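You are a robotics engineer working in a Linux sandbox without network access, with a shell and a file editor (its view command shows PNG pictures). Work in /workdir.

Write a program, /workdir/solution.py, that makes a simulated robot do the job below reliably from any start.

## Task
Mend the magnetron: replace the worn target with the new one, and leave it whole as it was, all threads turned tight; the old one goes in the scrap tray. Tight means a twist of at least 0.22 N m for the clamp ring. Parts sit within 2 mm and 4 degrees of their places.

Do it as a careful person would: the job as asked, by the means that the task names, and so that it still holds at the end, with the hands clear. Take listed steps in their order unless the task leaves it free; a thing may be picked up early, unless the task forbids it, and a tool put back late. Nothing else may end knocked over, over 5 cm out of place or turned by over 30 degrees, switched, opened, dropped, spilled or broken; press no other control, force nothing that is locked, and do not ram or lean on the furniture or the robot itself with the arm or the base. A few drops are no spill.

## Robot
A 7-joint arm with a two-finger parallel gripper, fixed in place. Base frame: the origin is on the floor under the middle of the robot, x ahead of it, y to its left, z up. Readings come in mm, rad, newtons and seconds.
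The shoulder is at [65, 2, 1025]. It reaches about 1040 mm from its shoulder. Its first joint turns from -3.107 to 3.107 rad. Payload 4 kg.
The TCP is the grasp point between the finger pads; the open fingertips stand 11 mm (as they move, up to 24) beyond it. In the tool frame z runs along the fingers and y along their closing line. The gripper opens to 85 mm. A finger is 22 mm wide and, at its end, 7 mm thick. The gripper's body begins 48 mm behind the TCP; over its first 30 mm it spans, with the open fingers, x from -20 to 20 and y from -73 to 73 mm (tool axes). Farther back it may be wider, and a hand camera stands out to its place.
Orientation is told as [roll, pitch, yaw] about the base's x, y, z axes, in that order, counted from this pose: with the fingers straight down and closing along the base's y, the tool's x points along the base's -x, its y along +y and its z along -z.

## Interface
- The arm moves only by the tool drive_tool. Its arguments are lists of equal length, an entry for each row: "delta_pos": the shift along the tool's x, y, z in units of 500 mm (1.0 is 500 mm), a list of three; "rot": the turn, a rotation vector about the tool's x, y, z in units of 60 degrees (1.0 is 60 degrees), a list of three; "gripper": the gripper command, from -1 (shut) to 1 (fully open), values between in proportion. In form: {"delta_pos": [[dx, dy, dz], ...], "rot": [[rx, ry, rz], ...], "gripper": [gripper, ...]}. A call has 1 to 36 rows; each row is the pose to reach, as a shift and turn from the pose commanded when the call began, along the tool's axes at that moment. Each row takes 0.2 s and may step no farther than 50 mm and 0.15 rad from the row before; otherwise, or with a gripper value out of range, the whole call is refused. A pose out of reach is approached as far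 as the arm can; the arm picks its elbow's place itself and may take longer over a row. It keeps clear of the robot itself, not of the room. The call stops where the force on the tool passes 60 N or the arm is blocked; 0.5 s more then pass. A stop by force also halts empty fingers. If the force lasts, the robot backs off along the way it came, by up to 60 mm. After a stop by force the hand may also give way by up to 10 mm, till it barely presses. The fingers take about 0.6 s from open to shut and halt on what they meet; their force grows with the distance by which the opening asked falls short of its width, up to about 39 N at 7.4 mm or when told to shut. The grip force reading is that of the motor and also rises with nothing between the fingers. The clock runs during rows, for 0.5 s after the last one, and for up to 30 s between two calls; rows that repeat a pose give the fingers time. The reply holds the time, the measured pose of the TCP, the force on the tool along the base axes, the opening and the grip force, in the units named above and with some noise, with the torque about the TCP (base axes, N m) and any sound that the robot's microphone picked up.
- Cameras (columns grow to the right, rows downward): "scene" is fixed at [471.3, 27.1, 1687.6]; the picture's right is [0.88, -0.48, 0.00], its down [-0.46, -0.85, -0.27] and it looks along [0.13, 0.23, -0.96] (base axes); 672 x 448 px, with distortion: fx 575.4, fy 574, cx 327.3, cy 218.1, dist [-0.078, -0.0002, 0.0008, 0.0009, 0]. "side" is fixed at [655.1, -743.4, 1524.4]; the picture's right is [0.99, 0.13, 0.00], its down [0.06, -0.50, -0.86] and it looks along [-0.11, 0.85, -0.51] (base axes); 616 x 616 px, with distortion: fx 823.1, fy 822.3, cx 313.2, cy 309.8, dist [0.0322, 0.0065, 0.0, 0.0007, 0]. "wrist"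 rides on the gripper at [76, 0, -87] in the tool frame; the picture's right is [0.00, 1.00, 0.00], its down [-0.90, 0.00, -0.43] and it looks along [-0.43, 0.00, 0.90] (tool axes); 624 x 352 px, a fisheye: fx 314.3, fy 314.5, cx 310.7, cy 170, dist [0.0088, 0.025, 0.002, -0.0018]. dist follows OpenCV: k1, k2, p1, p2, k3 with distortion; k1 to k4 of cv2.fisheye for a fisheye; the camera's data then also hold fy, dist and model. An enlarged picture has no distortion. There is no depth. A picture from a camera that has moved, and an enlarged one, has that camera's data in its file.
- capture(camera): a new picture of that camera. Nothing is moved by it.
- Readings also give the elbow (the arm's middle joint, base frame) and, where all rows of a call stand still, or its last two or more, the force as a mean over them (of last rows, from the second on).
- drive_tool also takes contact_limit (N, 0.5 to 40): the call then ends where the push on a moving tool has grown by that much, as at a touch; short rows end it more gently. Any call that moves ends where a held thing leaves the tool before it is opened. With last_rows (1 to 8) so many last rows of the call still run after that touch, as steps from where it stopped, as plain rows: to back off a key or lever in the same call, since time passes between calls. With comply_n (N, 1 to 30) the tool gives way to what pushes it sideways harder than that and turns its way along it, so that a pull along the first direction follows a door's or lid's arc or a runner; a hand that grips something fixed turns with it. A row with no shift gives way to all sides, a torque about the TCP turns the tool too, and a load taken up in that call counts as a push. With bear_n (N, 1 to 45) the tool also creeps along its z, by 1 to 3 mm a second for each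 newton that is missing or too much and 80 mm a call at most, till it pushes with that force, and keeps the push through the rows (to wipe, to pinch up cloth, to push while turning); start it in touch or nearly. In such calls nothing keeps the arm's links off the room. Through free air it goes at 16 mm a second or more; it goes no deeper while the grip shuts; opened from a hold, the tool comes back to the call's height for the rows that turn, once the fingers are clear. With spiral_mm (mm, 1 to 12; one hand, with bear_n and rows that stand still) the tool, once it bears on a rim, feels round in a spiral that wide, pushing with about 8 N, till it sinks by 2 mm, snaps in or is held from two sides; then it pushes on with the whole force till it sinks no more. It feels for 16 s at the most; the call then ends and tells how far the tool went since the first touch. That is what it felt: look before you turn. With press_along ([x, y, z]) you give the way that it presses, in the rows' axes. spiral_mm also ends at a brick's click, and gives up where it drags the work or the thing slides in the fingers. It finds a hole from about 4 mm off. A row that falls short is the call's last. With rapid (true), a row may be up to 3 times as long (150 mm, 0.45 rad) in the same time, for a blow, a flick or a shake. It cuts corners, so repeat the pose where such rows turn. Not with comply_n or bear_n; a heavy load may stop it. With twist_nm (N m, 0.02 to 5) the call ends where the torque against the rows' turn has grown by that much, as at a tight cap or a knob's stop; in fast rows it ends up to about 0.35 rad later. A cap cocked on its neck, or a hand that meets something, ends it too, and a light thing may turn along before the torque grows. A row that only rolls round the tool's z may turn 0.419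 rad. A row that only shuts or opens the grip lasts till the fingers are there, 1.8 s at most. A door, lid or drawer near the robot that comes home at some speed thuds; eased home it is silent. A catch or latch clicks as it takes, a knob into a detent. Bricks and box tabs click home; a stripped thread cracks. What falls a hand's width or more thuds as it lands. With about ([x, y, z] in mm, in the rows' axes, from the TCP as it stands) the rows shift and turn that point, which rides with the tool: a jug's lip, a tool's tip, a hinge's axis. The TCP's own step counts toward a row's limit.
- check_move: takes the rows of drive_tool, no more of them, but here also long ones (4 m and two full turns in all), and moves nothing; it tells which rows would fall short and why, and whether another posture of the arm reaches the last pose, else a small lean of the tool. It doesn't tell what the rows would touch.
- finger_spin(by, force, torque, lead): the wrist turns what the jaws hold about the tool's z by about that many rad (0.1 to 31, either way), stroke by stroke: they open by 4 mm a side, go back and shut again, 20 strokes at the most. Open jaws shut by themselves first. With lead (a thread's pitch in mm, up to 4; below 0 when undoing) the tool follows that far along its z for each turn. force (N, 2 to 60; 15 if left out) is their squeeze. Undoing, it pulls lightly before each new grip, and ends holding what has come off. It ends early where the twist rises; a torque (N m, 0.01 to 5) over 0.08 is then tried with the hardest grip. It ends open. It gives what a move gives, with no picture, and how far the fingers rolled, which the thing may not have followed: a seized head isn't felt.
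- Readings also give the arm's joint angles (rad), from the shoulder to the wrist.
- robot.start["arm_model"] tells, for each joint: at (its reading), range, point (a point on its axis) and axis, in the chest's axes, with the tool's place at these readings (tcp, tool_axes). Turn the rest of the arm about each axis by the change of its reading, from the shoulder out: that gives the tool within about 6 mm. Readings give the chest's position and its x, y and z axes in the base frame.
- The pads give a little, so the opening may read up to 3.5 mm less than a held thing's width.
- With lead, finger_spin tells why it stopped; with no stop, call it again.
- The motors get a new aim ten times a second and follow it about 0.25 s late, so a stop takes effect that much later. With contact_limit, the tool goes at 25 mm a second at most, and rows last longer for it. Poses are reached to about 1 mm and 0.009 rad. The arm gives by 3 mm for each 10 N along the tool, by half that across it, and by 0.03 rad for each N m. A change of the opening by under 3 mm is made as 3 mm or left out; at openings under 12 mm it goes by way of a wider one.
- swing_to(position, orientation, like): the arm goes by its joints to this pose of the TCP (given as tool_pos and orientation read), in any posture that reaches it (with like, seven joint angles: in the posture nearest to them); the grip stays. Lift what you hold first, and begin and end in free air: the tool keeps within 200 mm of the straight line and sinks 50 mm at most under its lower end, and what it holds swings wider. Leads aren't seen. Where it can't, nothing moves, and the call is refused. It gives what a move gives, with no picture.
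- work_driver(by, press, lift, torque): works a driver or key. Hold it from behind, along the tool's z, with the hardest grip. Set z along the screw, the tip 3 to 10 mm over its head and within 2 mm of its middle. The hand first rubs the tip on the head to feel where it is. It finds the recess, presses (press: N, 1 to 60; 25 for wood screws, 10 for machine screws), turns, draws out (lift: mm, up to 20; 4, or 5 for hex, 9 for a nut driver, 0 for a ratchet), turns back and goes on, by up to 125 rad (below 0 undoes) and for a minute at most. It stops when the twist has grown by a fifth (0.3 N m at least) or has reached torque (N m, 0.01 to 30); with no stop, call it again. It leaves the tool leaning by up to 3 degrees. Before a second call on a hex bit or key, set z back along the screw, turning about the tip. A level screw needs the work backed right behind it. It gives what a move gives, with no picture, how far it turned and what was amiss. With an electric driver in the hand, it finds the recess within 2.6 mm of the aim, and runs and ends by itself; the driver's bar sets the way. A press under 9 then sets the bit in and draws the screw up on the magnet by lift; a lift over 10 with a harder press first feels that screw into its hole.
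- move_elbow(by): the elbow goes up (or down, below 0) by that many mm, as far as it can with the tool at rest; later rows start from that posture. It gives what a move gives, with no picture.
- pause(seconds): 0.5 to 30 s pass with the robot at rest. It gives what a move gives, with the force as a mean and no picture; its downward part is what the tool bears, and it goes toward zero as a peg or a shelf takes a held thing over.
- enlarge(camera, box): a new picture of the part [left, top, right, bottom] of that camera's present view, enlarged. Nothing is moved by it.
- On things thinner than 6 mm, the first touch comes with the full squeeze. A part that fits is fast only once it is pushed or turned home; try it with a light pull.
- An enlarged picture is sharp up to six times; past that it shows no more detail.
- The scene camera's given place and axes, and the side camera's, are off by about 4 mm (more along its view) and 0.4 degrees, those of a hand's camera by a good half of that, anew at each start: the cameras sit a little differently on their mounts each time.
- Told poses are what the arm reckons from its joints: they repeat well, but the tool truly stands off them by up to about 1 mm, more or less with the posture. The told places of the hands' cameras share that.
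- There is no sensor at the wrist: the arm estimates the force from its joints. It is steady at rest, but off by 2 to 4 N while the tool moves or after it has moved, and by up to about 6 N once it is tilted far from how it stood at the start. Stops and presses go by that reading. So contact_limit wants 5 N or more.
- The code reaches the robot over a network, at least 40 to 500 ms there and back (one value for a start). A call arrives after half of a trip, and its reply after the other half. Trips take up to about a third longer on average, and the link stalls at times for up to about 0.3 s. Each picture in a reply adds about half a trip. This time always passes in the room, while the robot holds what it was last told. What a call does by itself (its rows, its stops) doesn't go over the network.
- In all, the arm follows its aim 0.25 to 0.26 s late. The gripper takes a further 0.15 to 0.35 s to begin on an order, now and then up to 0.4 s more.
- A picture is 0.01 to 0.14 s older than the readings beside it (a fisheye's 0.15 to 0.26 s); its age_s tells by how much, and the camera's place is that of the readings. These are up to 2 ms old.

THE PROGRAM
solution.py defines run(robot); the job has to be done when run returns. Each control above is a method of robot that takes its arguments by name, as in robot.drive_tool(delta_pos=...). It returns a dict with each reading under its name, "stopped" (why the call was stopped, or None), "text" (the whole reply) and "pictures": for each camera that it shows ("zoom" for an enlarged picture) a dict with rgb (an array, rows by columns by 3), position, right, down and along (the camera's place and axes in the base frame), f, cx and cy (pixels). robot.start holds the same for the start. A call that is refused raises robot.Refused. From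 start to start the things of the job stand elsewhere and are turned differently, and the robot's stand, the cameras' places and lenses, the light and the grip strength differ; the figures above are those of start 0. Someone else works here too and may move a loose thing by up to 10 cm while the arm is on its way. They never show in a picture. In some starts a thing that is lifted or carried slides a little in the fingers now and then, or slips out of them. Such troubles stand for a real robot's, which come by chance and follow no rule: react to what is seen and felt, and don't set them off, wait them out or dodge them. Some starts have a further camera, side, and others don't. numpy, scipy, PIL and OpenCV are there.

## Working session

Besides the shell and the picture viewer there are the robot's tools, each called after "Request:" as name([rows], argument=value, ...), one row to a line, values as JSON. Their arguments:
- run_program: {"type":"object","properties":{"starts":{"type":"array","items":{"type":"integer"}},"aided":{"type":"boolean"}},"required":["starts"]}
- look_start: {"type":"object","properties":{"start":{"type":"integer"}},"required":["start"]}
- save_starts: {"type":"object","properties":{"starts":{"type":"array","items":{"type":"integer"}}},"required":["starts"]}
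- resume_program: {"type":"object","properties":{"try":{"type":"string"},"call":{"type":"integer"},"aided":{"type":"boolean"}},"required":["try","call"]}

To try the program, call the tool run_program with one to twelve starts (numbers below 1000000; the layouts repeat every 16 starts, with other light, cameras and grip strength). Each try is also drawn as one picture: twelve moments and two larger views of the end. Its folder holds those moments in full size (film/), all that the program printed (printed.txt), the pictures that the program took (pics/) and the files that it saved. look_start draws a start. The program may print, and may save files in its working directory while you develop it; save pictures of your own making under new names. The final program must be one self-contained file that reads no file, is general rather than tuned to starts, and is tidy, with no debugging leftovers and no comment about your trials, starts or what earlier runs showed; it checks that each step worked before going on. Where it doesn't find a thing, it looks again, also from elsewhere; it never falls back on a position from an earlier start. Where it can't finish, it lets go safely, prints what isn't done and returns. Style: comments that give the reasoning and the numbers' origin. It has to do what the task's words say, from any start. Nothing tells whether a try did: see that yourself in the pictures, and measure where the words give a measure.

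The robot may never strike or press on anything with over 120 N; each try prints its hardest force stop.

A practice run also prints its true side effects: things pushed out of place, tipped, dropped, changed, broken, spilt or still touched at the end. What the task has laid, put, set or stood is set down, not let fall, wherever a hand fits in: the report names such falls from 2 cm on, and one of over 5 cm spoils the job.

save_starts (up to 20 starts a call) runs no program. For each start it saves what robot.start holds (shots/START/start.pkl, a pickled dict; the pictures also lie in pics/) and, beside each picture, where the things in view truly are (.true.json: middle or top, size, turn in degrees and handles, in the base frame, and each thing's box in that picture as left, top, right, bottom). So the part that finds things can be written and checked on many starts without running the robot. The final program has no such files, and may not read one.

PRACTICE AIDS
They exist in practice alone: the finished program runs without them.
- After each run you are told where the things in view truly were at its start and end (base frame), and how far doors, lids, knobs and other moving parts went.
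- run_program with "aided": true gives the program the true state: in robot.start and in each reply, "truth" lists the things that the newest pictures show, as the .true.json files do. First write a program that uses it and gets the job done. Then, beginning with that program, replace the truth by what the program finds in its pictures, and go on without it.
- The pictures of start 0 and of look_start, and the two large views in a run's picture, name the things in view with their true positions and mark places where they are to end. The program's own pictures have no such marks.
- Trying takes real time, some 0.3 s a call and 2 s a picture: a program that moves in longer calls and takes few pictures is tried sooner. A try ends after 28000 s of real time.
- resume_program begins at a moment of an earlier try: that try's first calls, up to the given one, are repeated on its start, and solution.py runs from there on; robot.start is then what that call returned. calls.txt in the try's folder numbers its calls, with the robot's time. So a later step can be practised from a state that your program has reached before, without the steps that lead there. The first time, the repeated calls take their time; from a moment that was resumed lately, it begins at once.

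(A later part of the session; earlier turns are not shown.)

View /workdir/tmp/sc0.png

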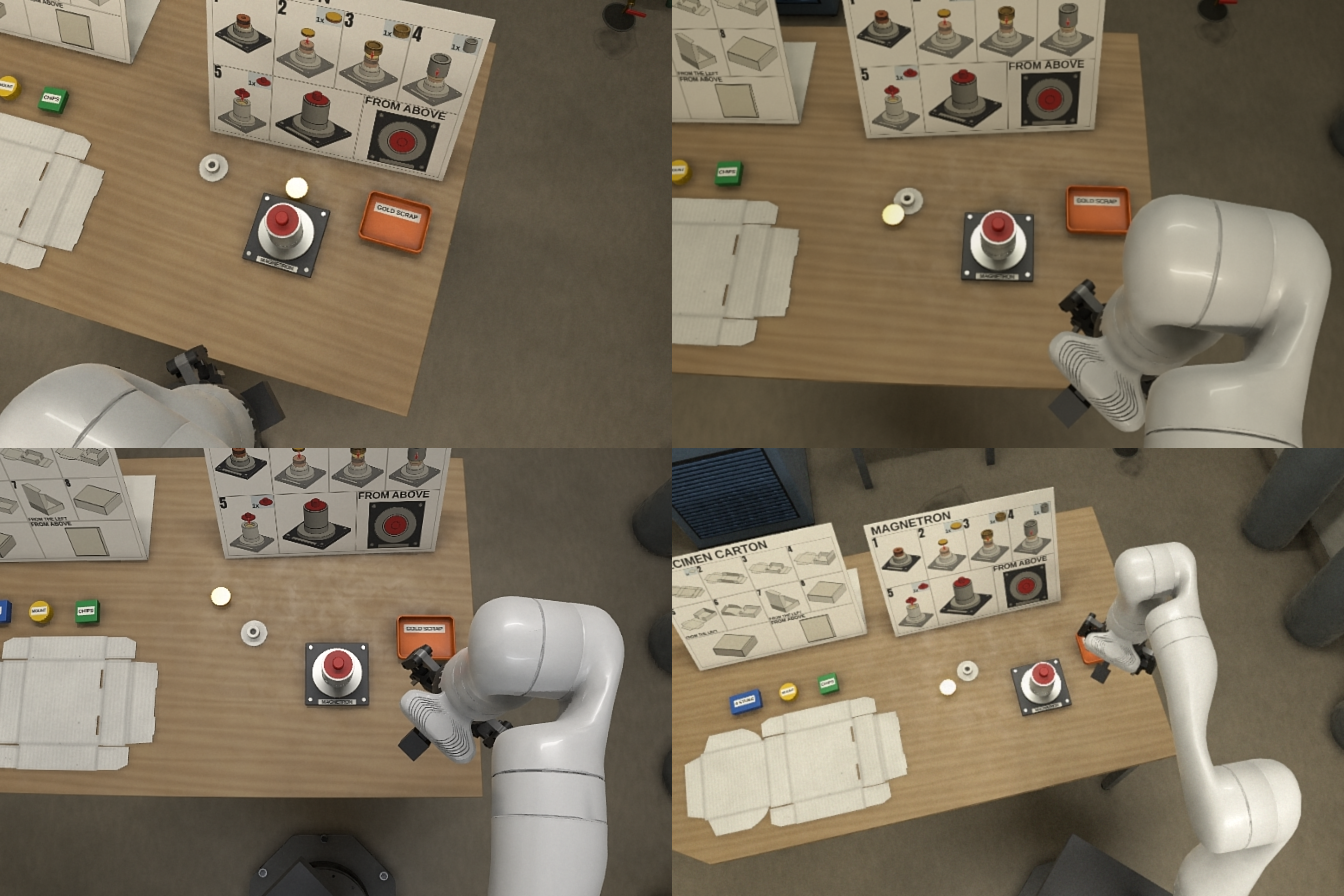

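View /workdir/tmp/sc1.png

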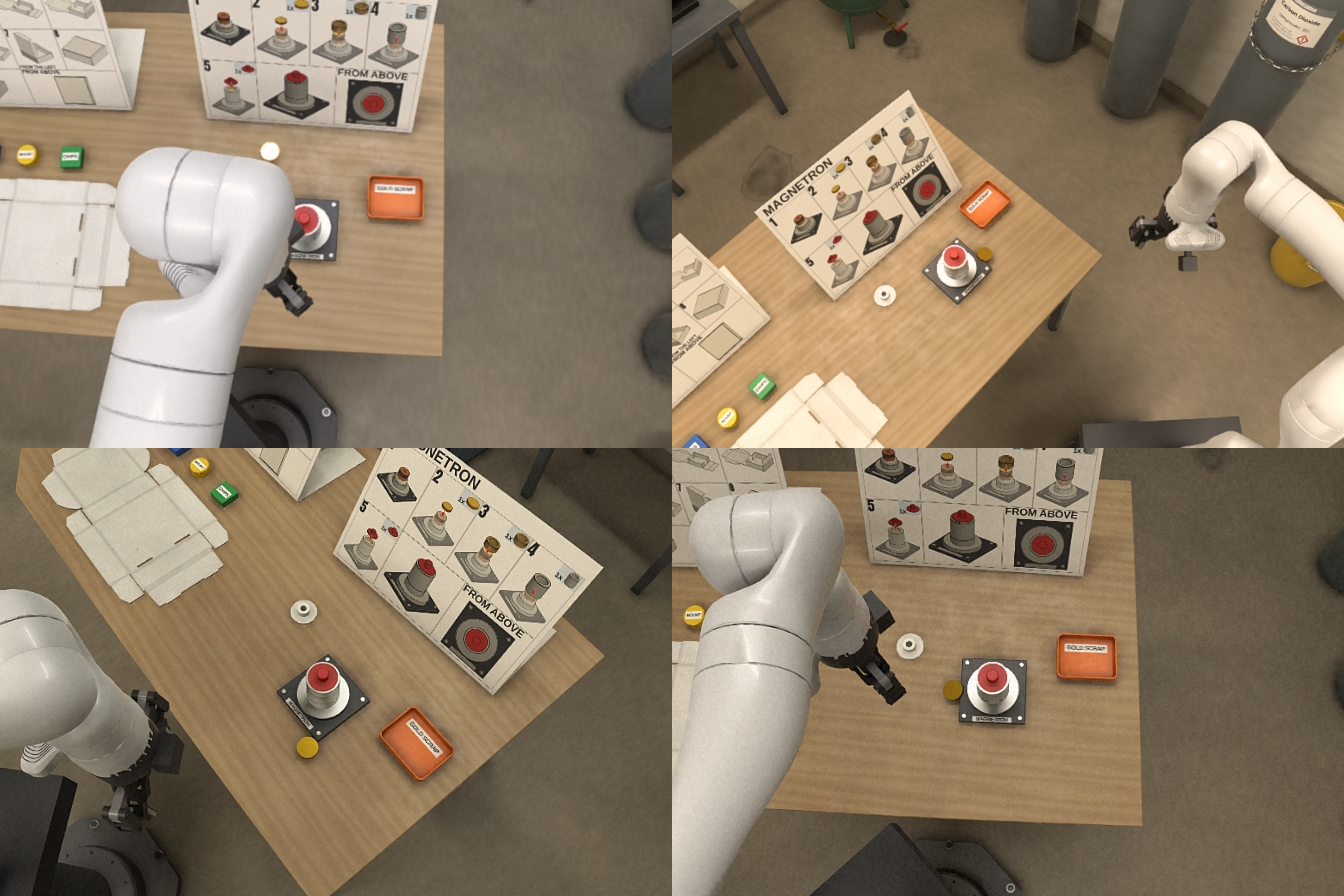

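View /workdir/tmp/sc2.png

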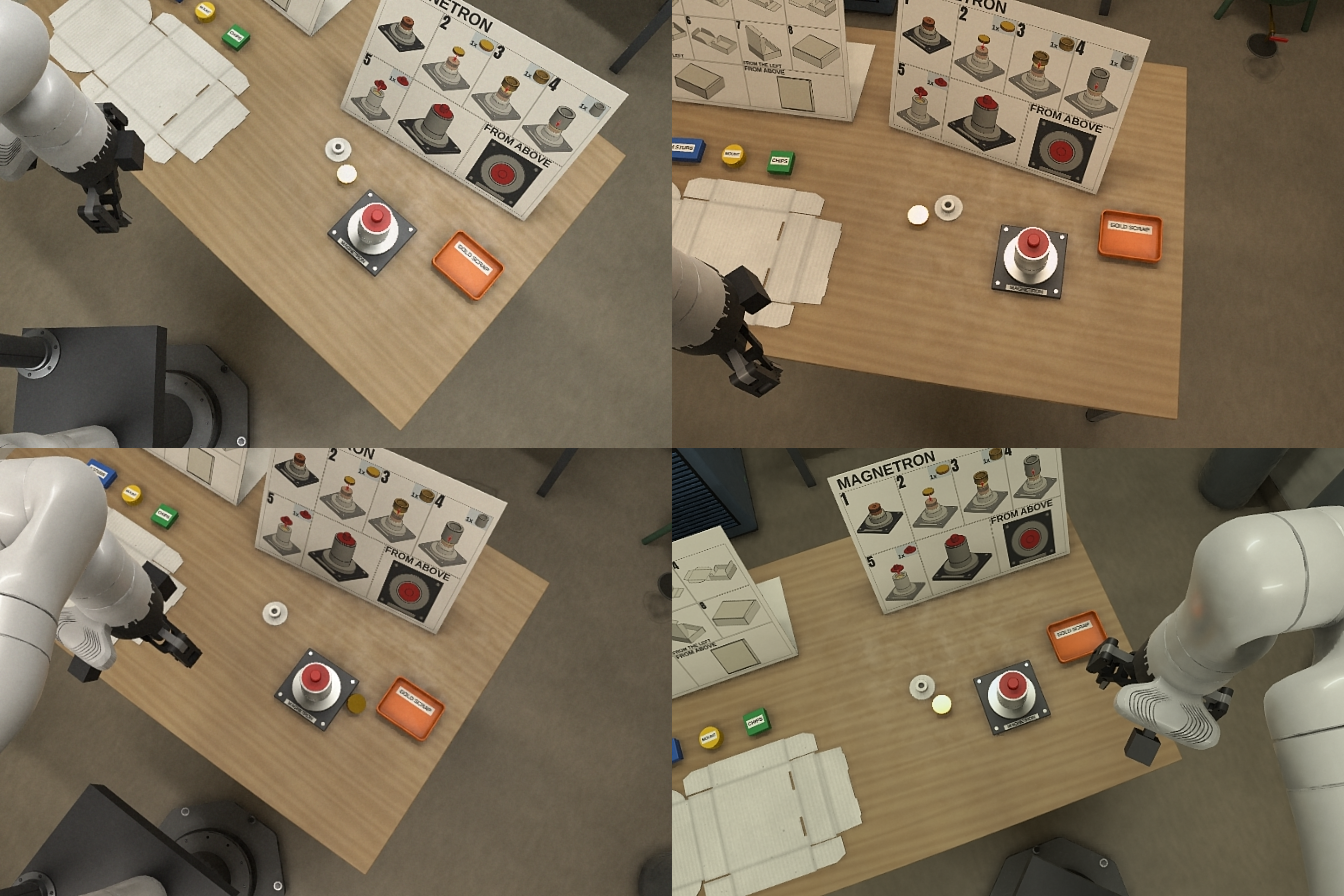

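View /workdir/tmp/sc3.png

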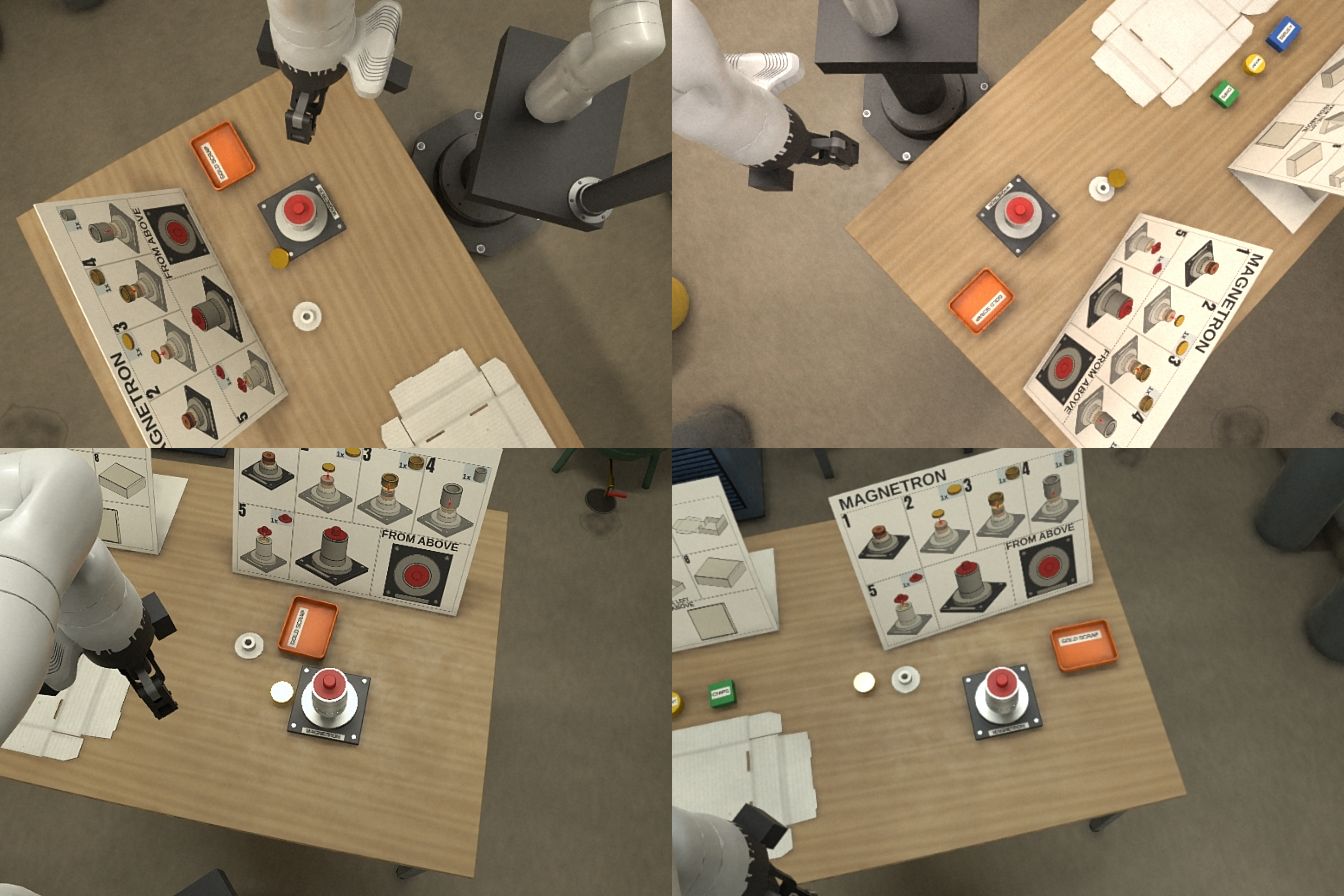

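```bash
cd /workdir; for i in $(seq 0 15); do python3 -c "
import json
for c in ['scene','side','wrist']:
    t=json.load(open('shots/$i/pics/000_%s.true.json'%c))
    for x in t['things']:
        if x['name']=='new target': print($i,c,x['centre'],x['tilt'],x['foot_top_z'])
    print('   ',set(x['name'] for x in t['things'] if 'carton' not in x['name']))
" | tail -2; done
cat > solution.py <<'EOF'
import numpy as np
def run(robot):
    for box in ([310,160,450,300],[430,170,590,330],[310,260,450,400],[420,290,560,430],[250,325,390,445],[320,355,380,405],[265,320,325,370]):
        r=robot.enlarge(camera='side',box=box)
        print(r['text'])
        print({k:(v.shape if k=='rgb' else v) for k,v in r['pictures']['zoom'].items()})
    for box in ([200,0,350,100],[340,0,500,110],[180,140,340,280]):
        r=robot.enlarge(camera='scene',box=box)
    print(robot.start.get('truth'))
EOF
```

```text
0 wrist [576.0, 332.0, 747.0] 0 [740.0, 754.0]
    {'scrap tray', 'dust cover', 'shield', 'new target'}
1 wrist [430.0, 504.0, 747.0] 0 [740.0, 754.0]
    {'new target', 'scrap tray', 'dust cover', 'shield'}
2 wrist [400.0, 678.0, 747.0] 0 [740.0, 754.0]
    {'shield', 'new target', 'dust cover', 'scrap tray'}
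3 wrist [299.0, 630.0, 747.0] 0 [740.0, 754.0]
    {'scrap tray', 'dust cover', 'shield', 'new target'}
4 wrist [537.0, 471.0, 747.0] 0 [740.0, 754.0]
    {'dust cover', 'shield', 'new target', 'scrap tray'}
5 wrist [559.0, 415.0, 748.0] 15 [736.0, 760.0]
    {'dust cover', 'new target', 'shield', 'scrap tray'}
6 wrist [578.0, 312.0, 747.0] 0 [740.0, 754.0]
    {'new target', 'scrap tray', 'shield', 'dust cover'}
7 wrist [400.0, 317.0, 748.0] 16 [735.0, 761.0]
    {'shield', 'scrap tray', 'new target', 'dust cover'}
8 wrist [516.0, 489.0, 747.0] 0 [740.0, 754.0]
    {'shield', 'new target', 'scrap tray', 'dust cover'}
9 wrist [378.0, 561.0, 747.0] 0 [740.0, 754.0]
    {'shield', 'new target', 'dust cover', 'scrap tray'}
10 wrist [579.0, -108.0, 748.0] 23 [731.0, 765.0]
    {'shield', 'scrap tray', 'dust cover', 'new target'}
11 wrist [344.0, 492.0, 747.0] 0 [740.0, 754.0]
    {'shield', 'scrap tray', 'new target', 'dust cover'}
12 wrist [469.0, 422.0, 748.0] 23 [731.0, 765.0]
    {'dust cover', 'scrap tray', 'shield', 'new target'}
13 wrist [410.0, 504.0, 747.0] 0 [740.0, 754.0]
    {'dust cover', 'shield', 'scrap tray', 'new target'}
14 wrist [397.0, 400.0, 747.0] 0 [740.0, 754.0]
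    {'new target', 'scrap tray', 'dust cover', 'shield'}
15 wrist [455.0, 531.0, 747.0] 0 [740.0, 754.0]
    {'scrap tray', 'new target', 'shield', 'dust cover'}
```

Request:
run_program(starts=[0], aided=true)

```text
start 0: the program ran to its end; ended at 2 s after 10 calls; force stops 0; side effects: none; picture: runs/002_start0/film.png
truly, at the start (base frame, mm): new target middle [576.0, 332.0, 747.0], turned 24.0 degrees; shield middle [523.0, 269.0, 808.0], turned -45.0 degrees; dust cover middle [523.0, 269.0, 842.0], turned -45.0 degrees; scrap tray top [693.0, 198.0, 744.0], turned -45.0 degrees
truly, at the end (base frame, mm): new target middle [576.0, 332.0, 747.0], turned 24.0 degrees; shield middle [523.0, 269.0, 808.0], turned -45.0 degrees; dust cover middle [523.0, 269.0, 842.0], turned -45.0 degrees; scrap tray top [693.0, 198.0, 744.0], turned -45.0 degrees
.9918, 0.1276, 0.    ]), 'down': array([ 0.0649, -0.5044, -0.861 ]), 'along': array([-0.1099,  0.854 , -0.5085]), 'f': 3622.6, 'cx': 14.3, 'cy': 659.1, 'age_s': 0.045, 'rgb': (616, 616, 3)}
3.85 times; it has an f, cx and cy of its own
{'position': array([ 655.1, -743.4, 1524.4]), 'right': array([0.9918, 0.1276, 0.    ]), 'down': array([ 0.0649, -0.5044, -0.861 ]), 'along': array([-0.1099,  0.854 , -0.5085]), 'f': 3170.5, 'cx': -447.5, 'cy': 538.1, 'age_s': 0.015, 'rgb': (616, 616, 3)}
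4.40 times; it has an f, cx and cy of its own
{'position': array([ 655.1, -743.4, 1524.4]), 'right': array([0.9918, 0.1276, 0.    ]), 'down': array([ 0.0649, -0.5044, -0.861 ]), 'along': array([-0.1099,  0.854 , -0.5085]), 'f': 3620.5, 'cx': 14.5, 'cy': 219.0, 'age_s': 0.042, 'rgb': (616, 616, 3)}
4.40 times; it has an f, cx and cy of its own
{'position': array([ 655.1, -743.4, 1524.4]), 'right': array([0.9918, 0.1276, 0.    ]), 'down': array([ 0.0649, -0.5044, -0.861 ]), 'along': array([-0.1099,  0.854 , -0.5085]), 'f': 3622.6, 'cx': -467.9, 'cy': 87.0, 'age_s': 0.035, 'rgb': (616, 616, 3)}
4.40 times; it has an f, cx and cy of its own
{'position': array([ 655.1, -743.4, 1524.4]), 'right': array([0.9918, 0.1276, 0.    ]), 'down': array([ 0.0649, -0.5044, -0.861 ]), 'along': array([-0.1099,  0.854 , -0.5085]), 'f': 3622.6, 'cx': 278.1, 'cy': -23.1, 'age_s': 0.029, 'rgb': (616, 616, 3)}
10.27 times; it has an f, cx and cy of its own
{'position': array([ 655.1, -743.4, 1524.4]), 'right': array([0.9918, 0.1276, 0.    ]), 'down': array([ 0.0649, -0.5044, -0.861 ]), 'along': array([-0.1099,  0.854 , -0.5085]), 'f': 8456.0, 'cx': -70.1, 'cy': -413.6, 'age_s': 0.023, 'rgb': (616, 616, 3)}
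10.27 times; it has an f, cx and cy of its own
{'position': array([ 655.1, -743.4, 1524.4]), 'right': array([0.9918, 0.1276, 0.    ]), 'down': array([ 0.0649, -0.5044, -0.861 ]), 'along': array([-0.1099,  0.854 , -0.5085]), 'f': 8456.0, 'cx': 495.0, 'cy': -54.3, 'age_s': 0.016, 'rgb': (616, 616, 3)}
[{'name': 'new target', 'centre': [576.0, 332.0, 747.0], 'size': [38.0, 38.0, 14.0], 'yaw': 24.0, 'tilt': 0, 'foot_top_z': [740.0, 754.0]}, {'name': 'shield', 'centre': [523.0, 269.0, 808.0], 'size': [56.0, 56.0, 55.0], 'yaw': -45.0, 'tilt': 0, 'foot_top_z': [780.0, 835.0]}, {'name': 'dust cover', 'centre': [523.0, 269.0, 842.0], 'size': [50.0, 50.0, 24.0], 'yaw': -45.0, 'tilt': 0, 'foot_top_z': [830.0, 854.0]}, {'name': 'scrap tray', 'top': [693.0, 198.0, 744.0], 'size': [100.0, 76.0], 'yaw': -45.0}]
```

```bash
cd /workdir; ls -R runs/002_start0; cat runs/002_start0/calls.txt; cat > tools.py <<'EOF'
import cv2,numpy as np,sys,glob
def montage(files,out,cols=2,w=None):
    ims=[cv2.imread(f) if isinstance(f,str) else f for f in files]
    if w: ims=[cv2.resize(i,(w,int(i.shape[0]*w/i.shape[1])),interpolation=cv2.INTER_AREA if i.shape[1]>w else cv2.INTER_CUBIC) for i in ims]
    H=max(i.shape[0] for i in ims);W=max(i.shape[1] for i in ims)
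    rows=(len(ims)+cols-1)//cols
    M=np.zeros((H*rows,W*cols,3),np.uint8)
    for k,i in enumerate(ims):
        r,c=divmod(k,cols);M[r*H:r*H+i.shape[0],c*W:c*W+i.shape[1]]=i
    cv2.imwrite(out,M)
if __name__=='__main__':
    montage(sys.argv[4:],sys.argv[1],int(sys.argv[2]),int(sys.argv[3]) or None)
EOF
f=($(ls runs/002_start0/pics/*zoom*.png)); python3 tools.py tmp/a.png 2 0 ${f[@]:0:4};  python3 tools.py tmp/b.png 3 0 ${f[@]:4:6}
```

```text
runs/002_start0:
calls.txt
film
film.png
pics
printed.txt
solution.py

runs/002_start0/film:
00_0s.png
01_0s.png
02_0s.png
03_0s.png
04_0s.png
05_0s.png
06_2s.png
07_2s.png
08_2s.png
09_2s.png
10_2s.png
11_2s.png

runs/002_start0/pics:
000_scene.json
000_scene.png
000_side.json
000_side.png
000_wrist.json
000_wrist.png
001_zoom.json
001_zoom.png
002_zoom.json
002_zoom.png
003_zoom.json
003_zoom.png
004_zoom.json
004_zoom.png
005_zoom.json
005_zoom.png
006_zoom.json
006_zoom.png
007_zoom.json
007_zoom.png
008_zoom.json
008_zoom.png
009_zoom.json
009_zoom.png
010_zoom.json
010_zoom.png
1 0.1 s enlarge
2 0.2 s enlarge
3 0.4 s enlarge
4 0.6 s enlarge
5 0.7 s enlarge
6 0.9 s enlarge
7 1.1 s enlarge
8 1.2 s enlarge
9 1.4 s enlarge
10 1.5 s enlarge
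```

View /workdir/tmp/a.png

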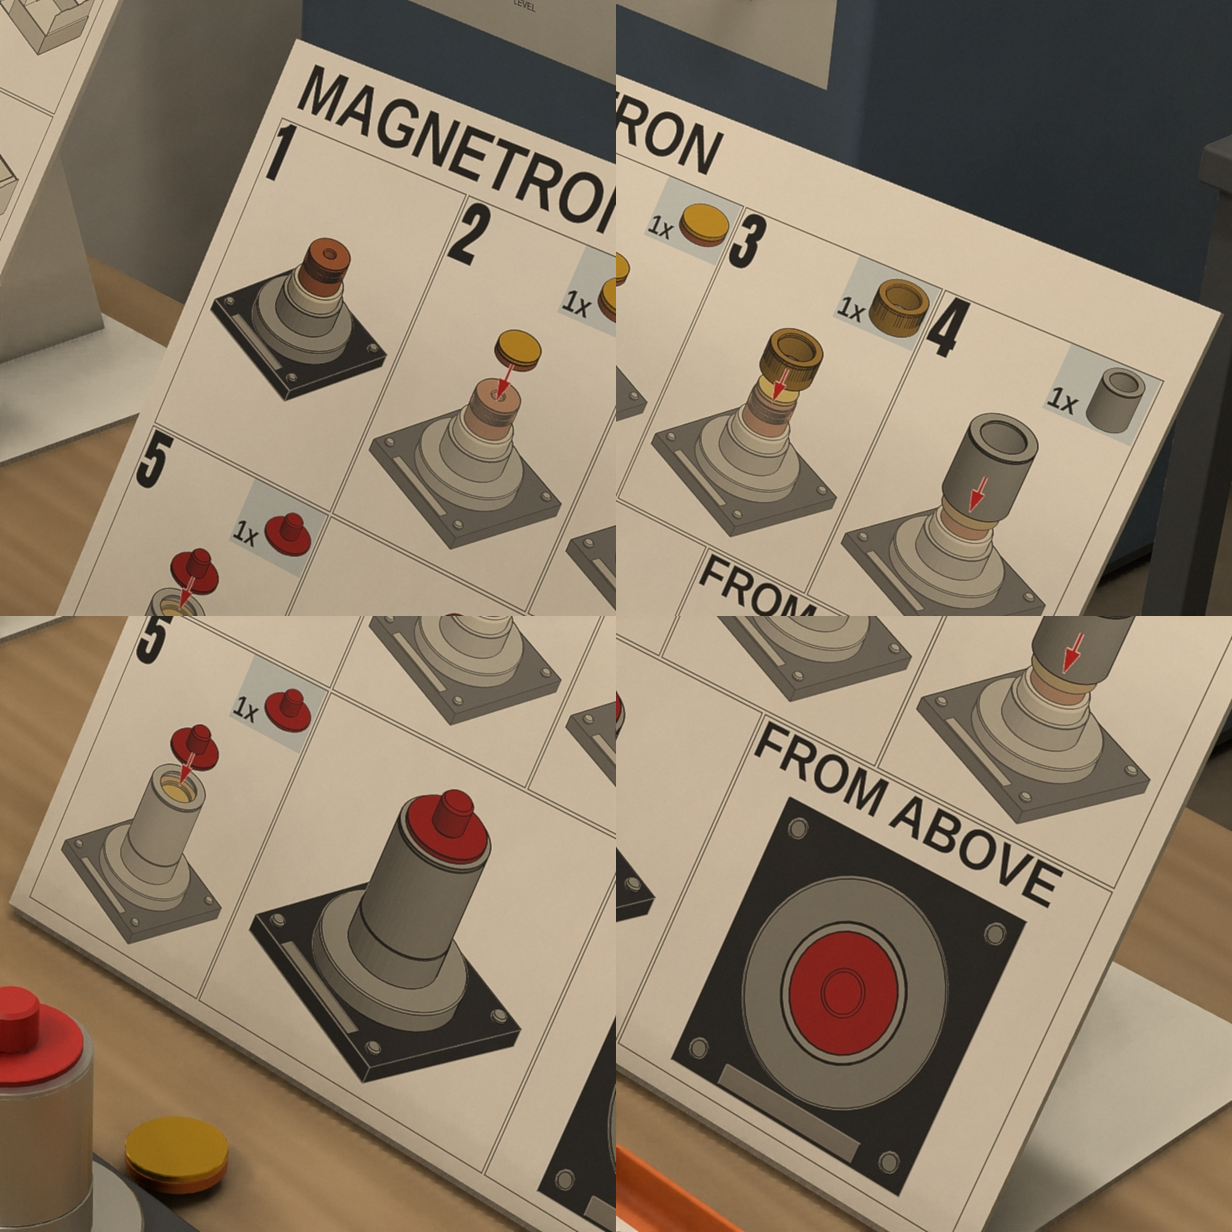

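View /workdir/tmp/b.png

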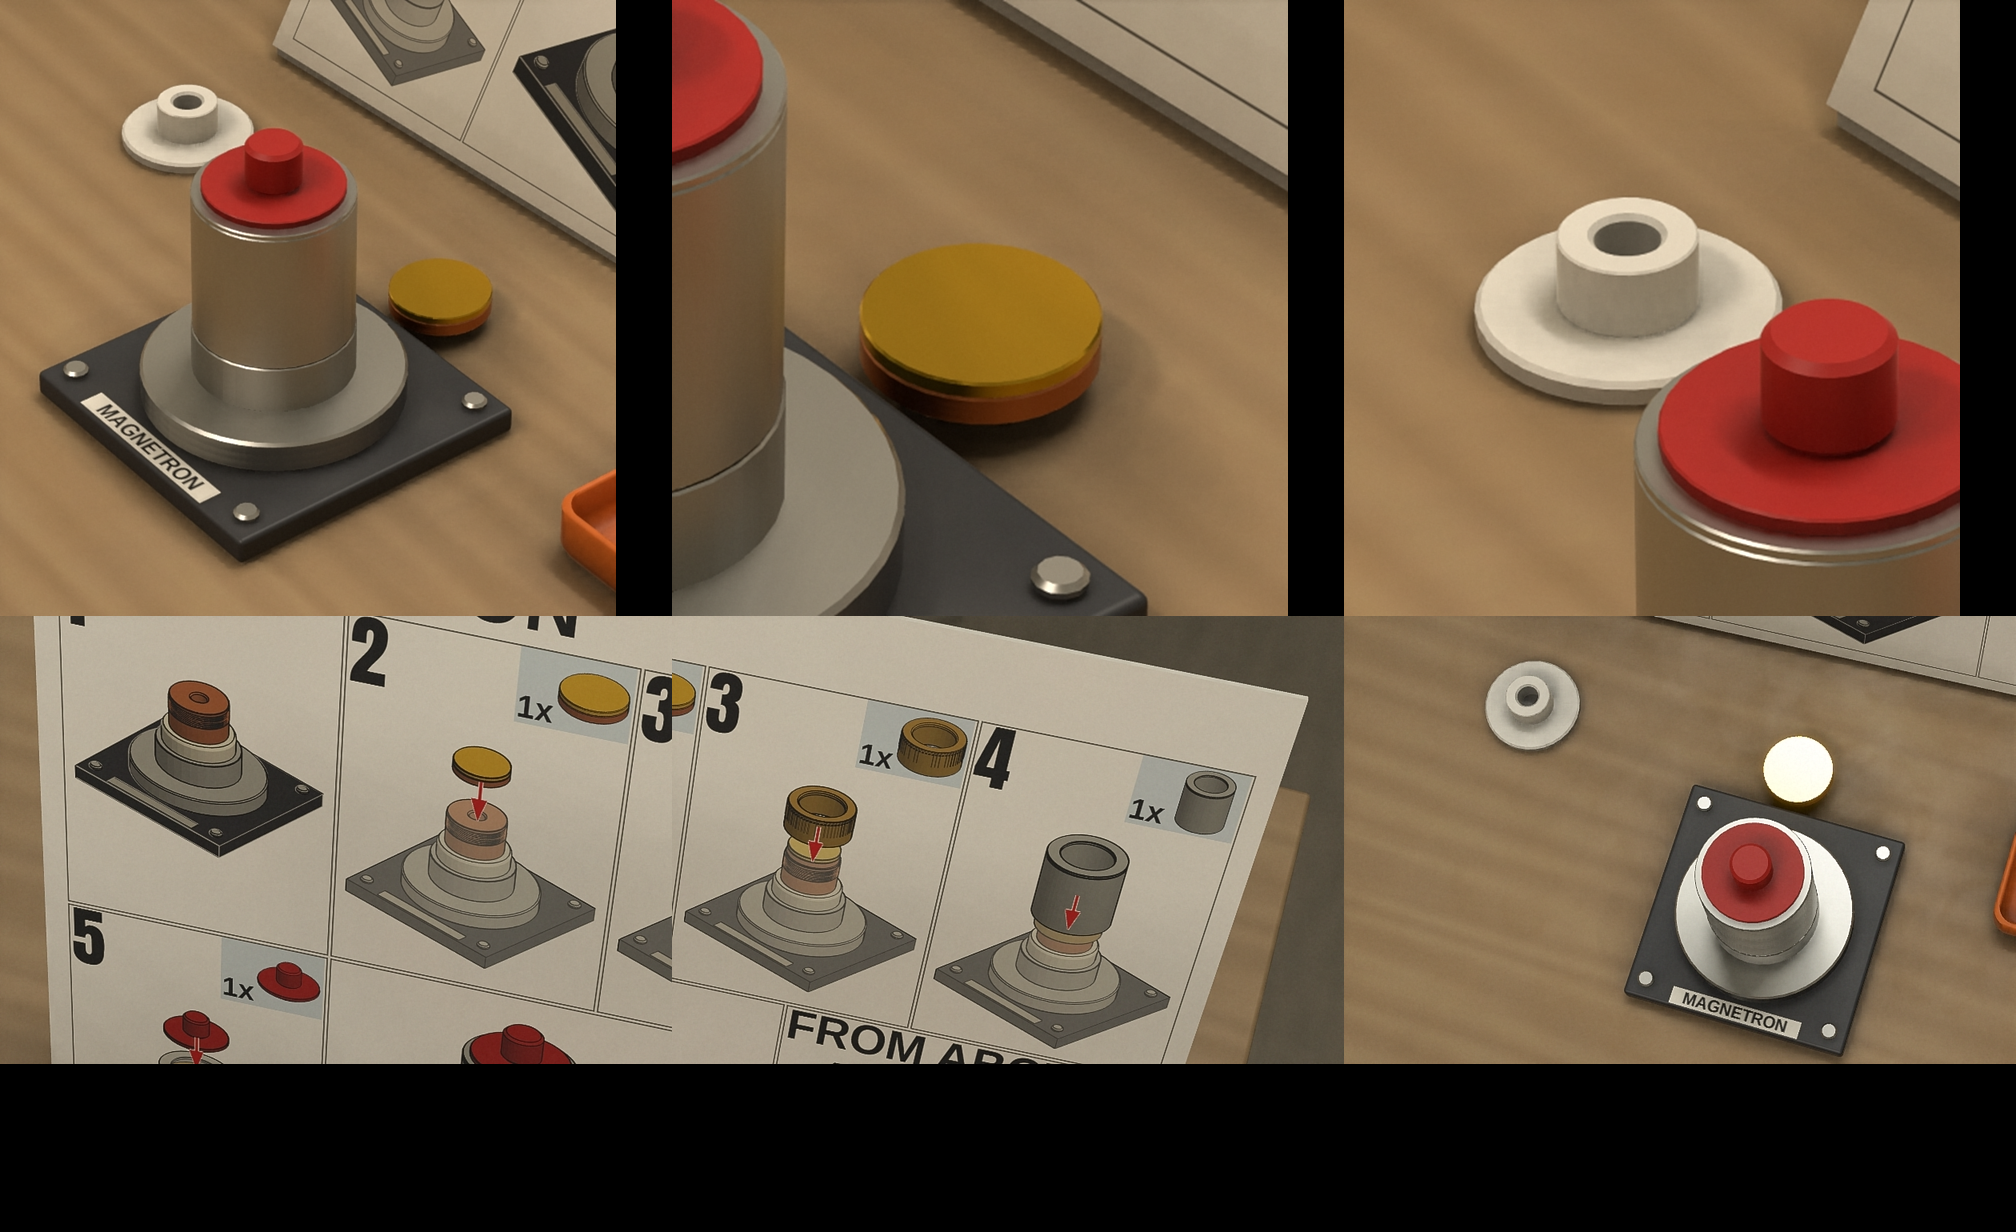

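```bash
cd /workdir; mkdir -p dev; cat > dev/lib0.py <<'EOF'
import numpy as np, cv2, pickle
from scipy.spatial.transform import Rotation as Rot
R0=np.diag([-1.,1.,-1.])
def Rof(o): return Rot.from_euler('xyz',o).as_matrix()@R0
def Rdown(yaw): return Rof([0,0,yaw])
def gcmd(gap): return float(np.clip(gap/85*2-1,-1,1))
class Arm:
    def __init__(s,robot):
        s.r=robot; s.s=robot.start; s.g=gcmd(s.s['finger_gap']); s.n=0; s.log=[]
    @property
    def p(s): return np.array(s.s['tool_pos'],float)
    @property
    def R(s): return Rof(s.s['orientation'])
    def take(s,r,tag=''):
        s.n+=1
        if 'tool_pos' in r: s.s=r
        print(s.n,tag,'t',r.get('clock'),'p',r.get('tool_pos'),'o',r.get('orientation'),'F',r.get('force'),'T',r.get('torque'),'gap',r.get('finger_gap'),r.get('finger_force'),'stop',r.get('stopped'),list(r.get('pictures',{})))
        return r
    def go(s,p=None,R=None,gap=None,step=40,rstep=0.14,hold=0,tag='go',**kw):
        p=s.p if p is None else np.array(p,float); R=s.R if R is None else R
        if gap is not None: s.g=gcmd(gap)
        while True:
            d=s.R.T@(p-s.p); w=Rot.from_matrix(s.R.T@R).as_rotvec()
            n=int(max(1,np.ceil(np.linalg.norm(d)/step),np.ceil(np.linalg.norm(w)/rstep)))
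            m=min(n,36-hold)
            f=[(i+1)/n for i in range(m)]; f+= [f[-1]]*hold
            r=s.take(s.r.drive_tool(delta_pos=[list(d*a/500) for a in f],rot=[list(w*a/np.radians(60)) for a in f],gripper=[s.g]*len(f),**kw),tag)
            if m==n or r['stopped']: return r
    def grip(s,gap,n=1):
        s.g=gcmd(gap)
        return s.take(s.r.drive_tool(delta_pos=[[0,0,0]]*n,rot=[[0,0,0]]*n,gripper=[s.g]*n),'grip')
    def cap(s,c):
        r=s.r.capture(camera=c); s.n+=1; return r['pictures'][c]
    def zoom_at(s,c,P,half):
        cam=s.r.start['pictures'][c] if c!='wrist' else s.cap('wrist')
        u=project(cam,np.array([P],float))[0]
        r=s.r.enlarge(camera=c,box=[int(u[0]-half),int(u[1]-half),int(u[0]+half),int(u[1]+half)]); s.n+=1
        return r
def project(cam,P):
    M=np.array([cam['right'],cam['down'],cam['along']]); q=(np.asarray(P,float)-cam['position'])@M.T
    x=q[...,0]/q[...,2]; y=q[...,1]/q[...,2]; k=cam.get('dist'); 
    if k is not None and cam.get('model')=='fisheye':
        r=np.hypot(q[...,0],q[...,1])+1e-12; t=np.arctan2(r,q[...,2]); td=t*(1+k[0]*t**2+k[1]*t**4+k[2]*t**6+k[3]*t**8)
        x=q[...,0]/r*td; y=q[...,1]/r*td
    elif k is not None:
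        r2=x*x+y*y; g=1+k[0]*r2+k[1]*r2**2+k[4]*r2**3
        x,y=x*g+2*k[2]*x*y+k[3]*(r2+2*x*x),y*g+k[2]*(r2+2*y*y)+2*k[3]*x*y
    return np.stack([cam['f']*x+cam['cx'],cam.get('fy',cam['f'])*y+cam['cy']],-1)
def thing(r,name):
    for t in r.get('truth',[]):
        if t['name']==name: return t
def show(r):
    for t in r.get('truth',[]):
        if 'carton' not in t['name']: print('     ',t)
EOF
cat > dev/e1.py <<'EOF'
def run(robot):
    a=Arm(robot)
    c=np.array(thing(robot.start,'dust cover')['centre'])
    x,y=c[:2]
    yaw=np.radians(45)
    r=a.go([x,y,1000],Rdown(yaw)); print(r['text']); print(r.keys())
    a.go([x,y,900],Rdown(yaw),gap=45)
    a.go([x,y,900],Rdown(yaw))
    a.go([x,y,900],Rdown(yaw))
    r=a.zoom_at('wrist',c,80); print(r['text']); print(r['pictures']['zoom'].keys())
    a.go([x,y,864],Rdown(yaw),step=15)
    a.zoom_at('side',c,50)
    a.grip(0)
    a.zoom_at('side',c,50)
    r=a.go([x,y,900],Rdown(yaw),step=10);show(r)
    a.zoom_at('side',c+[0,0,20],50)
    P=np.array([x,y])+Rot.from_euler('z',45,degrees=True).apply([-110,110,0])[:2]
    a.go([*P,900])
    a.go([*P,790])
    r=a.go([*P,765],contact_limit=6,step=3); print(r['text'])
    a.grip(45)
    r=a.go([*P,900],gap=85);show(r)
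    a.go([x,y,900],Rdown(yaw))
    a.zoom_at('wrist',c,80)
    a.go([x,y,835],Rdown(yaw),step=15)
    a.grip(0)
    r=a.go([x,y,910],Rdown(yaw),step=10);show(r)
    a.zoom_at('side',c+[0,0,0],70)
    P=np.array([x,y])+Rot.from_euler('z',45,degrees=True).apply([-110,-20,0])[:2]
    a.go([*P,910])
    a.go([*P,810])
    r=a.go([*P,785],contact_limit=6,step=3); print(r['text'])
    a.grip(85)
    r=a.go([*P,900],gap=85);show(r)
    r=a.go([x,y,880],Rdown(yaw));show(r)
    r=a.zoom_at('wrist',c-[0,0,30],80);show(r)
    r=a.zoom_at('side',c-[0,0,40],40);show(r)
EOF
cat dev/lib0.py dev/e1.py > solution.py
```

```text
(no output)
```

Request:
run_program(starts=[0], aided=true)

```text
start 0: the program ran to its end; ended at 36 s after 33 calls; force stops 0; side effects: none; picture: runs/003_start0/film.png
truly, at the start (base frame, mm): new target middle [576.0, 332.0, 747.0], turned 24.0 degrees; shield middle [523.0, 269.0, 808.0], turned -45.0 degrees; dust cover middle [523.0, 269.0, 842.0], turned -45.0 degrees; scrap tray top [693.0, 198.0, 744.0], turned -45.0 degrees
truly, at the end (base frame, mm): new target middle [576.0, 332.0, 747.0], turned 24.0 degrees; clamp ring middle [523.0, 269.0, 815.0], turned -45.0 degrees; shield middle [460.0, 177.0, 767.0], turned -45.0 degrees; dust cover middle [368.0, 269.0, 752.0], turned -38.0 degrees; worn target middle [523.0, 269.0, 817.0], turned -45.0 degrees; scrap tray top [693.0, 198.0, 744.0], turned -45.0 degrees; scrap tray middle [693.0, 198.0, 750.0], turned -45.0 degrees; magnetron leaflet middle [712.0, 435.0, 873.0], turned -42.0 degrees; white specimen carton inner wall middle [224.0, 490.0, 741.0], turned to 0.0 degrees (shut 90.0, open 0.0); white specimen carton wall top middle [205.0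, 509.0, 741.0], turned to 0.0 degrees (shut 90.0, open 0.0); white specimen carton right front ear middle [261.0, 602.0, 741.0], turned to -0.0 degrees (shut 90.0, open 0.0); white specimen carton front wall middle [185.0, 529.0, 741.0], turned to -0.0 degrees (shut 90.0, open 0.0)
truly, parts that move: white specimen carton inner wall turns from 90 (shut) to 0 (open) degrees: 0 at the start, 0 to 0 on the way, 0 at the end; white specimen carton wall top turns from 90 (shut) to 0 (open) degrees: 0 at the start, 0 to 0 on the way, 0 at the end; white specimen carton right front ear turns from 90 (shut) to 0 (open) degrees: -0 at the start, -0 to -0 on the way, -0 at the end; white specimen carton front wall turns from 90 (shut) to 0 (open) degrees: -0 at the start, -0 to -0 on the way, -0 at the end; white specimen carton left front ear turns from 90 (shut) to 0 (open) degrees: -0 at the start, -0 to -0 on the way, -0 at the end; white specimen carton left side turns from 90 (shut) to 0 (open) degrees: -0 at the start, -0 to -0 on the way, -0 at the end
693.0, 198.0, 750.0], 'size': [110.0, 85.0, 20.0], 'yaw': -45.0, 'tilt': 0, 'foot_top_z': [740.0, 760.0]}
      {'name': 'magnetron leaflet', 'centre': [712.0, 435.0, 873.0], 'size': [420.0, 193.0, 265.0], 'yaw': -42.0, 'tilt': 0, 'foot_top_z': [740.0, 1005.0]}
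      {'name': 'new target', 'centre': [576.0, 332.0, 747.0], 'size': [38.0, 38.0, 14.0], 'yaw': 24.0, 'tilt': 0, 'foot_top_z': [740.0, 754.0]}
      {'name': 'clamp ring', 'centre': [523.0, 269.0, 815.0], 'size': [47.0, 47.0, 23.0], 'yaw': -45.0, 'tilt': 0, 'foot_top_z': [804.0, 827.0]}
      {'name': 'shield', 'centre': [460.0, 177.0, 767.0], 'size': [56.0, 56.0, 55.0], 'yaw': -45.0, 'tilt': 0, 'foot_top_z': [740.0, 795.0]}
      {'name': 'dust cover', 'centre': [368.0, 269.0, 752.0], 'size': [50.0, 50.0, 24.0], 'yaw': -38.0, 'tilt': 0, 'foot_top_z': [740.0, 764.0]}
      {'name': 'worn target', 'centre': [523.0, 269.0, 817.0], 'size': [38.0, 38.0, 14.0], 'yaw': -45.0, 'tilt': 0, 'foot_top_z': [810.0, 824.0]}
      {'name': 'scrap tray', 'top': [693.0, 198.0, 744.0], 'size': [100.0, 76.0], 'yaw': -45.0}
      {'name': 'scrap tray', 'centre': [693.0, 198.0, 750.0], 'size': [110.0, 85.0, 20.0], 'yaw': -45.0, 'tilt': 0, 'foot_top_z': [740.0, 760.0]}
      {'name': 'magnetron leaflet', 'centre': [712.0, 435.0, 873.0], 'size': [420.0, 193.0, 265.0], 'yaw': -42.0, 'tilt': 0, 'foot_top_z': [740.0, 1005.0]}
      {'name': 'new target', 'centre': [576.0, 332.0, 747.0], 'size': [38.0, 38.0, 14.0], 'yaw': 24.0, 'tilt': 0, 'foot_top_z': [740.0, 754.0]}
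      {'name': 'clamp ring', 'centre': [523.0, 269.0, 815.0], 'size': [47.0, 47.0, 23.0], 'yaw': -45.0, 'tilt': 0, 'foot_top_z': [804.0, 827.0]}
      {'name': 'shield', 'centre': [460.0, 177.0, 767.0], 'size': [56.0, 56.0, 55.0], 'yaw': -45.0, 'tilt': 0, 'foot_top_z': [740.0, 795.0]}
      {'name': 'dust cover', 'centre': [368.0, 269.0, 752.0], 'size': [50.0, 50.0, 24.0], 'yaw': -38.0, 'tilt': 0, 'foot_top_z': [740.0, 764.0]}
      {'name': 'worn target', 'centre': [523.0, 269.0, 817.0], 'size': [38.0, 38.0, 14.0], 'yaw': -45.0, 'tilt': 0, 'foot_top_z': [810.0, 824.0]}
      {'name': 'scrap tray', 'top': [693.0, 198.0, 744.0], 'size': [100.0, 76.0], 'yaw': -45.0}
      {'name': 'scrap tray', 'centre': [693.0, 198.0, 750.0], 'size': [110.0, 85.0, 20.0], 'yaw': -45.0, 'tilt': 0, 'foot_top_z': [740.0, 760.0]}
      {'name': 'magnetron leaflet', 'centre': [712.0, 435.0, 873.0], 'size': [420.0, 193.0, 265.0], 'yaw': -42.0, 'tilt': 0, 'foot_top_z': [740.0, 1005.0]}
```

```bash
cd /workdir; grep -v "^      {" runs/003_start0/printed.txt | cut -c1-220; ls runs/003_start0/pics | grep png | tr '\n' ' '; f=($(ls runs/003_start0/pics/*zoom*.png)); python3 tools.py tmp/a.png 3 500 ${f[@]}
```

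```text
1 go t 2.4 p [523.5, 268.8, 1000.2] o [-0.002, 0.0, 0.785] F [1.5, 1.0, -0.5] T [-0.06, 0.2, -0.07] gap 85.2 0.1 stop None []
clock: 2.4
tool_pos: [523.5, 268.8, 1000.2]
orientation: [-0.002, 0.0, 0.785]
force: [1.5, 1.0, -0.5]
torque: [-0.06, 0.2, -0.07]
finger_gap: 85.2
finger_force: 0.1
joint angles: [3.061, -0.902, 1.782, 1.243, 0.876, 1.616, 2.822]
elbow: [385.9, -13.0, 1290.0]
joints allow a turn about the tool's z of: [5.76, -0.349]
chest position: [0.1, 0.0, 1024.7]
chest axes: [[1.0, 0.0001, 0.0], [-0.0001, 1.0, 0.0], [0.0, 0.0, 1.0]]
dict_keys(['stopped', 'text', 'clock', 'tool_pos', 'orientation', 'force', 'torque', 'finger_gap', 'finger_force', 'joint angles', 'elbow', "joints allow a turn about the tool's z of", 'chest position', 'chest axes', 'tr
2 go t 3.6 p [522.8, 269.4, 899.3] o [0.0, 0.004, 0.785] F [-1.6, -1.6, -0.3] T [0.28, -0.26, 0.22] gap 45.2 0.0 stop None []
3 go t 4.4 p [523.7, 269.2, 900.9] o [0.002, -0.007, 0.785] F [-0.7, -0.6, -0.6] T [0.21, 0.02, 0.08] gap 45.2 0.1 stop None []
4 go t 5.2 p [521.9, 268.6, 899.4] o [0.0, 0.002, 0.786] F [-0.7, -0.9, -0.3] T [0.31, -0.05, -0.05] gap 45.2 0.0 stop None []
3.70 times; it has an f, cx and cy of its own
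dict_keys(['position', 'right', 'down', 'along', 'f', 'cx', 'cy', 'age_s', 'rgb'])
7 go t 6.7 p [523.1, 268.8, 864.4] o [0.0, 0.004, 0.786] F [1.5, -1.1, 0.7] T [0.25, 0.28, -0.01] gap 45.2 0.1 stop None []
9 grip t 9.2 p [523.0, 268.8, 864.3] o [0.0, 0.002, 0.786] F [1.3, -0.7, 0.3] T [0.16, 0.21, -0.04] gap 20.0 38.8 stop None []
11 go t 10.8 p [523.8, 269.3, 900.5] o [0.0, 0.002, 0.786] F [0.3, 0.9, 1.7] T [0.02, 0.18, -0.11] gap 20.0 38.5 stop None []
13 go t 12.3 p [367.0, 268.6, 898.4] o [-0.002, 0.002, 0.786] F [1.4, -1.4, 0.7] T [0.25, 0.21, 0.01] gap 19.5 38.7 stop None []
14 go t 13.7 p [366.7, 270.9, 790.1] o [0.0, 0.002, 0.786] F [0.1, -0.5, -1.4] T [0.21, -0.09, 0.17] gap 19.5 39.1 stop None []
15 go t 16.0 p [367.7, 268.4, 773.3] o [0.0, 0.004, 0.786] F [0.9, -1.5, 0.3] T [0.24, 0.14, 0.03] gap 19.5 39.3 stop stopped in row 9: the force on the tool changed by as much as was asked; the commanded pose now lies o
clock: 16.0
tool_pos: [367.7, 268.4, 773.3]
orientation: [0.0, 0.004, 0.786]
force: [0.9, -1.5, 0.3]
torque: [0.24, 0.14, 0.03]
finger_gap: 19.5
finger_force: 39.3
joint angles: [3.063, -1.206, 1.784, 2.007, 1.312, 1.236, 2.084]
elbow: [450.9, -18.1, 1181.0]
joints allow a turn about the tool's z of: [5.061, -1.047]
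chest position: [0.1, 0.0, 1024.7]
chest axes: [[1.0, 0.0, 0.0], [0.0, 1.0, 0.0], [0.0, 0.0, 1.0]]
stopped in row 9: the force on the tool changed by as much as was asked; the commanded pose now lies on the row's line, as far along as the tool got
16 grip t 17.2 p [367.8, 268.4, 773.2] o [0.0, 0.004, 0.786] F [1.3, -1.3, -0.2] T [0.24, 0.15, 0.03] gap 45.5 0.0 stop None []
17 go t 18.8 p [367.2, 268.7, 900.1] o [0.0, 0.002, 0.786] F [2.3, -0.5, -0.5] T [0.14, 0.34, 0.01] gap 85.2 0.1 stop None []
18 go t 20.2 p [523.4, 268.4, 900.2] o [0.004, 0.002, 0.787] F [1.2, -2.6, -1.7] T [0.36, 0.15, -0.11] gap 85.2 0.0 stop None []
21 go t 22.1 p [522.7, 269.0, 834.2] o [0.0, -0.002, 0.786] F [1.5, -0.9, 1.3] T [0.15, 0.33, 0.1] gap 85.2 0.0 stop None []
22 grip t 24.1 p [523.2, 268.8, 835.2] o [-0.003, -0.004, 0.78] F [1.2, -1.2, 0.8] T [0.3, 0.25, 0.1] gap 56.0 39.5 stop None []
23 go t 26.3 p [522.7, 269.6, 909.8] o [-0.003, -0.003, 0.789] F [1.6, -0.8, -2.0] T [0.2, 0.26, -0.07] gap 56.0 38.4 stop None []
25 go t 27.8 p [458.4, 176.9, 910.7] o [0.0, 0.002, 0.789] F [0.7, -1.3, -2.3] T [0.43, 0.09, 0.03] gap 56.0 38.9 stop None []
26 go t 29.2 p [460.0, 178.1, 809.3] o [0.0, 0.0, 0.789] F [1.4, -2.3, -1.7] T [0.51, 0.2, 0.06] gap 56.0 38.8 stop None []
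27 go t 31.5 p [459.7, 177.1, 794.8] o [0.0, 0.0, 0.789] F [0.1, 0.7, -0.7] T [-0.09, 0.08, 0.15] gap 56.0 38.9 stop stopped in row 8: the force on the tool changed by as much as was asked; the commanded pose now lies on
clock: 31.5
tool_pos: [459.7, 177.1, 794.8]
orientation: [0.0, 0.0, 0.789]
force: [0.1, 0.7, -0.7]
torque: [-0.09, 0.08, 0.15]
finger_gap: 56.0
finger_force: 38.9
joint angles: [2.777, -1.239, 1.702, 1.899, 1.292, 1.349, 2.45]
elbow: [434.2, -129.0, 1168.1]
joints allow a turn about the tool's z of: [5.934, -0.698]
chest position: [0.1, 0.0, 1024.7]
chest axes: [[1.0, 0.0, 0.0], [0.0, 1.0, 0.0], [0.0, 0.0, 1.0]]
stopped in row 8: the force on the tool changed by as much as was asked; the commanded pose now lies on the row's line, as far along as the tool got
28 grip t 32.7 p [459.7, 177.0, 794.9] o [0.0, 0.0, 0.789] F [0.9, 0.8, -1.1] T [-0.06, 0.06, 0.16] gap 85.2 0.0 stop None []
29 go t 34.0 p [459.3, 176.8, 900.0] o [-0.002, 0.0, 0.789] F [1.9, -1.1, -0.3] T [0.31, 0.32, -0.05] gap 85.2 0.1 stop None []
30 go t 36.0 p [523.4, 268.7, 879.9] o [0.0, 0.0, 0.789] F [1.0, -2.0, 0.2] T [0.21, 0.13, -0.04] gap 85.2 0.1 stop None []
000_scene.png 000_side.png 000_wrist.png 006_wrist.png 007_zoom.png 009_zoom.png 011_zoom.png 014_zoom.png 022_wrist.png 023_zoom.png 028_zoom.png 037_wrist.png 038_zoom.png 039_zoom.png 
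```

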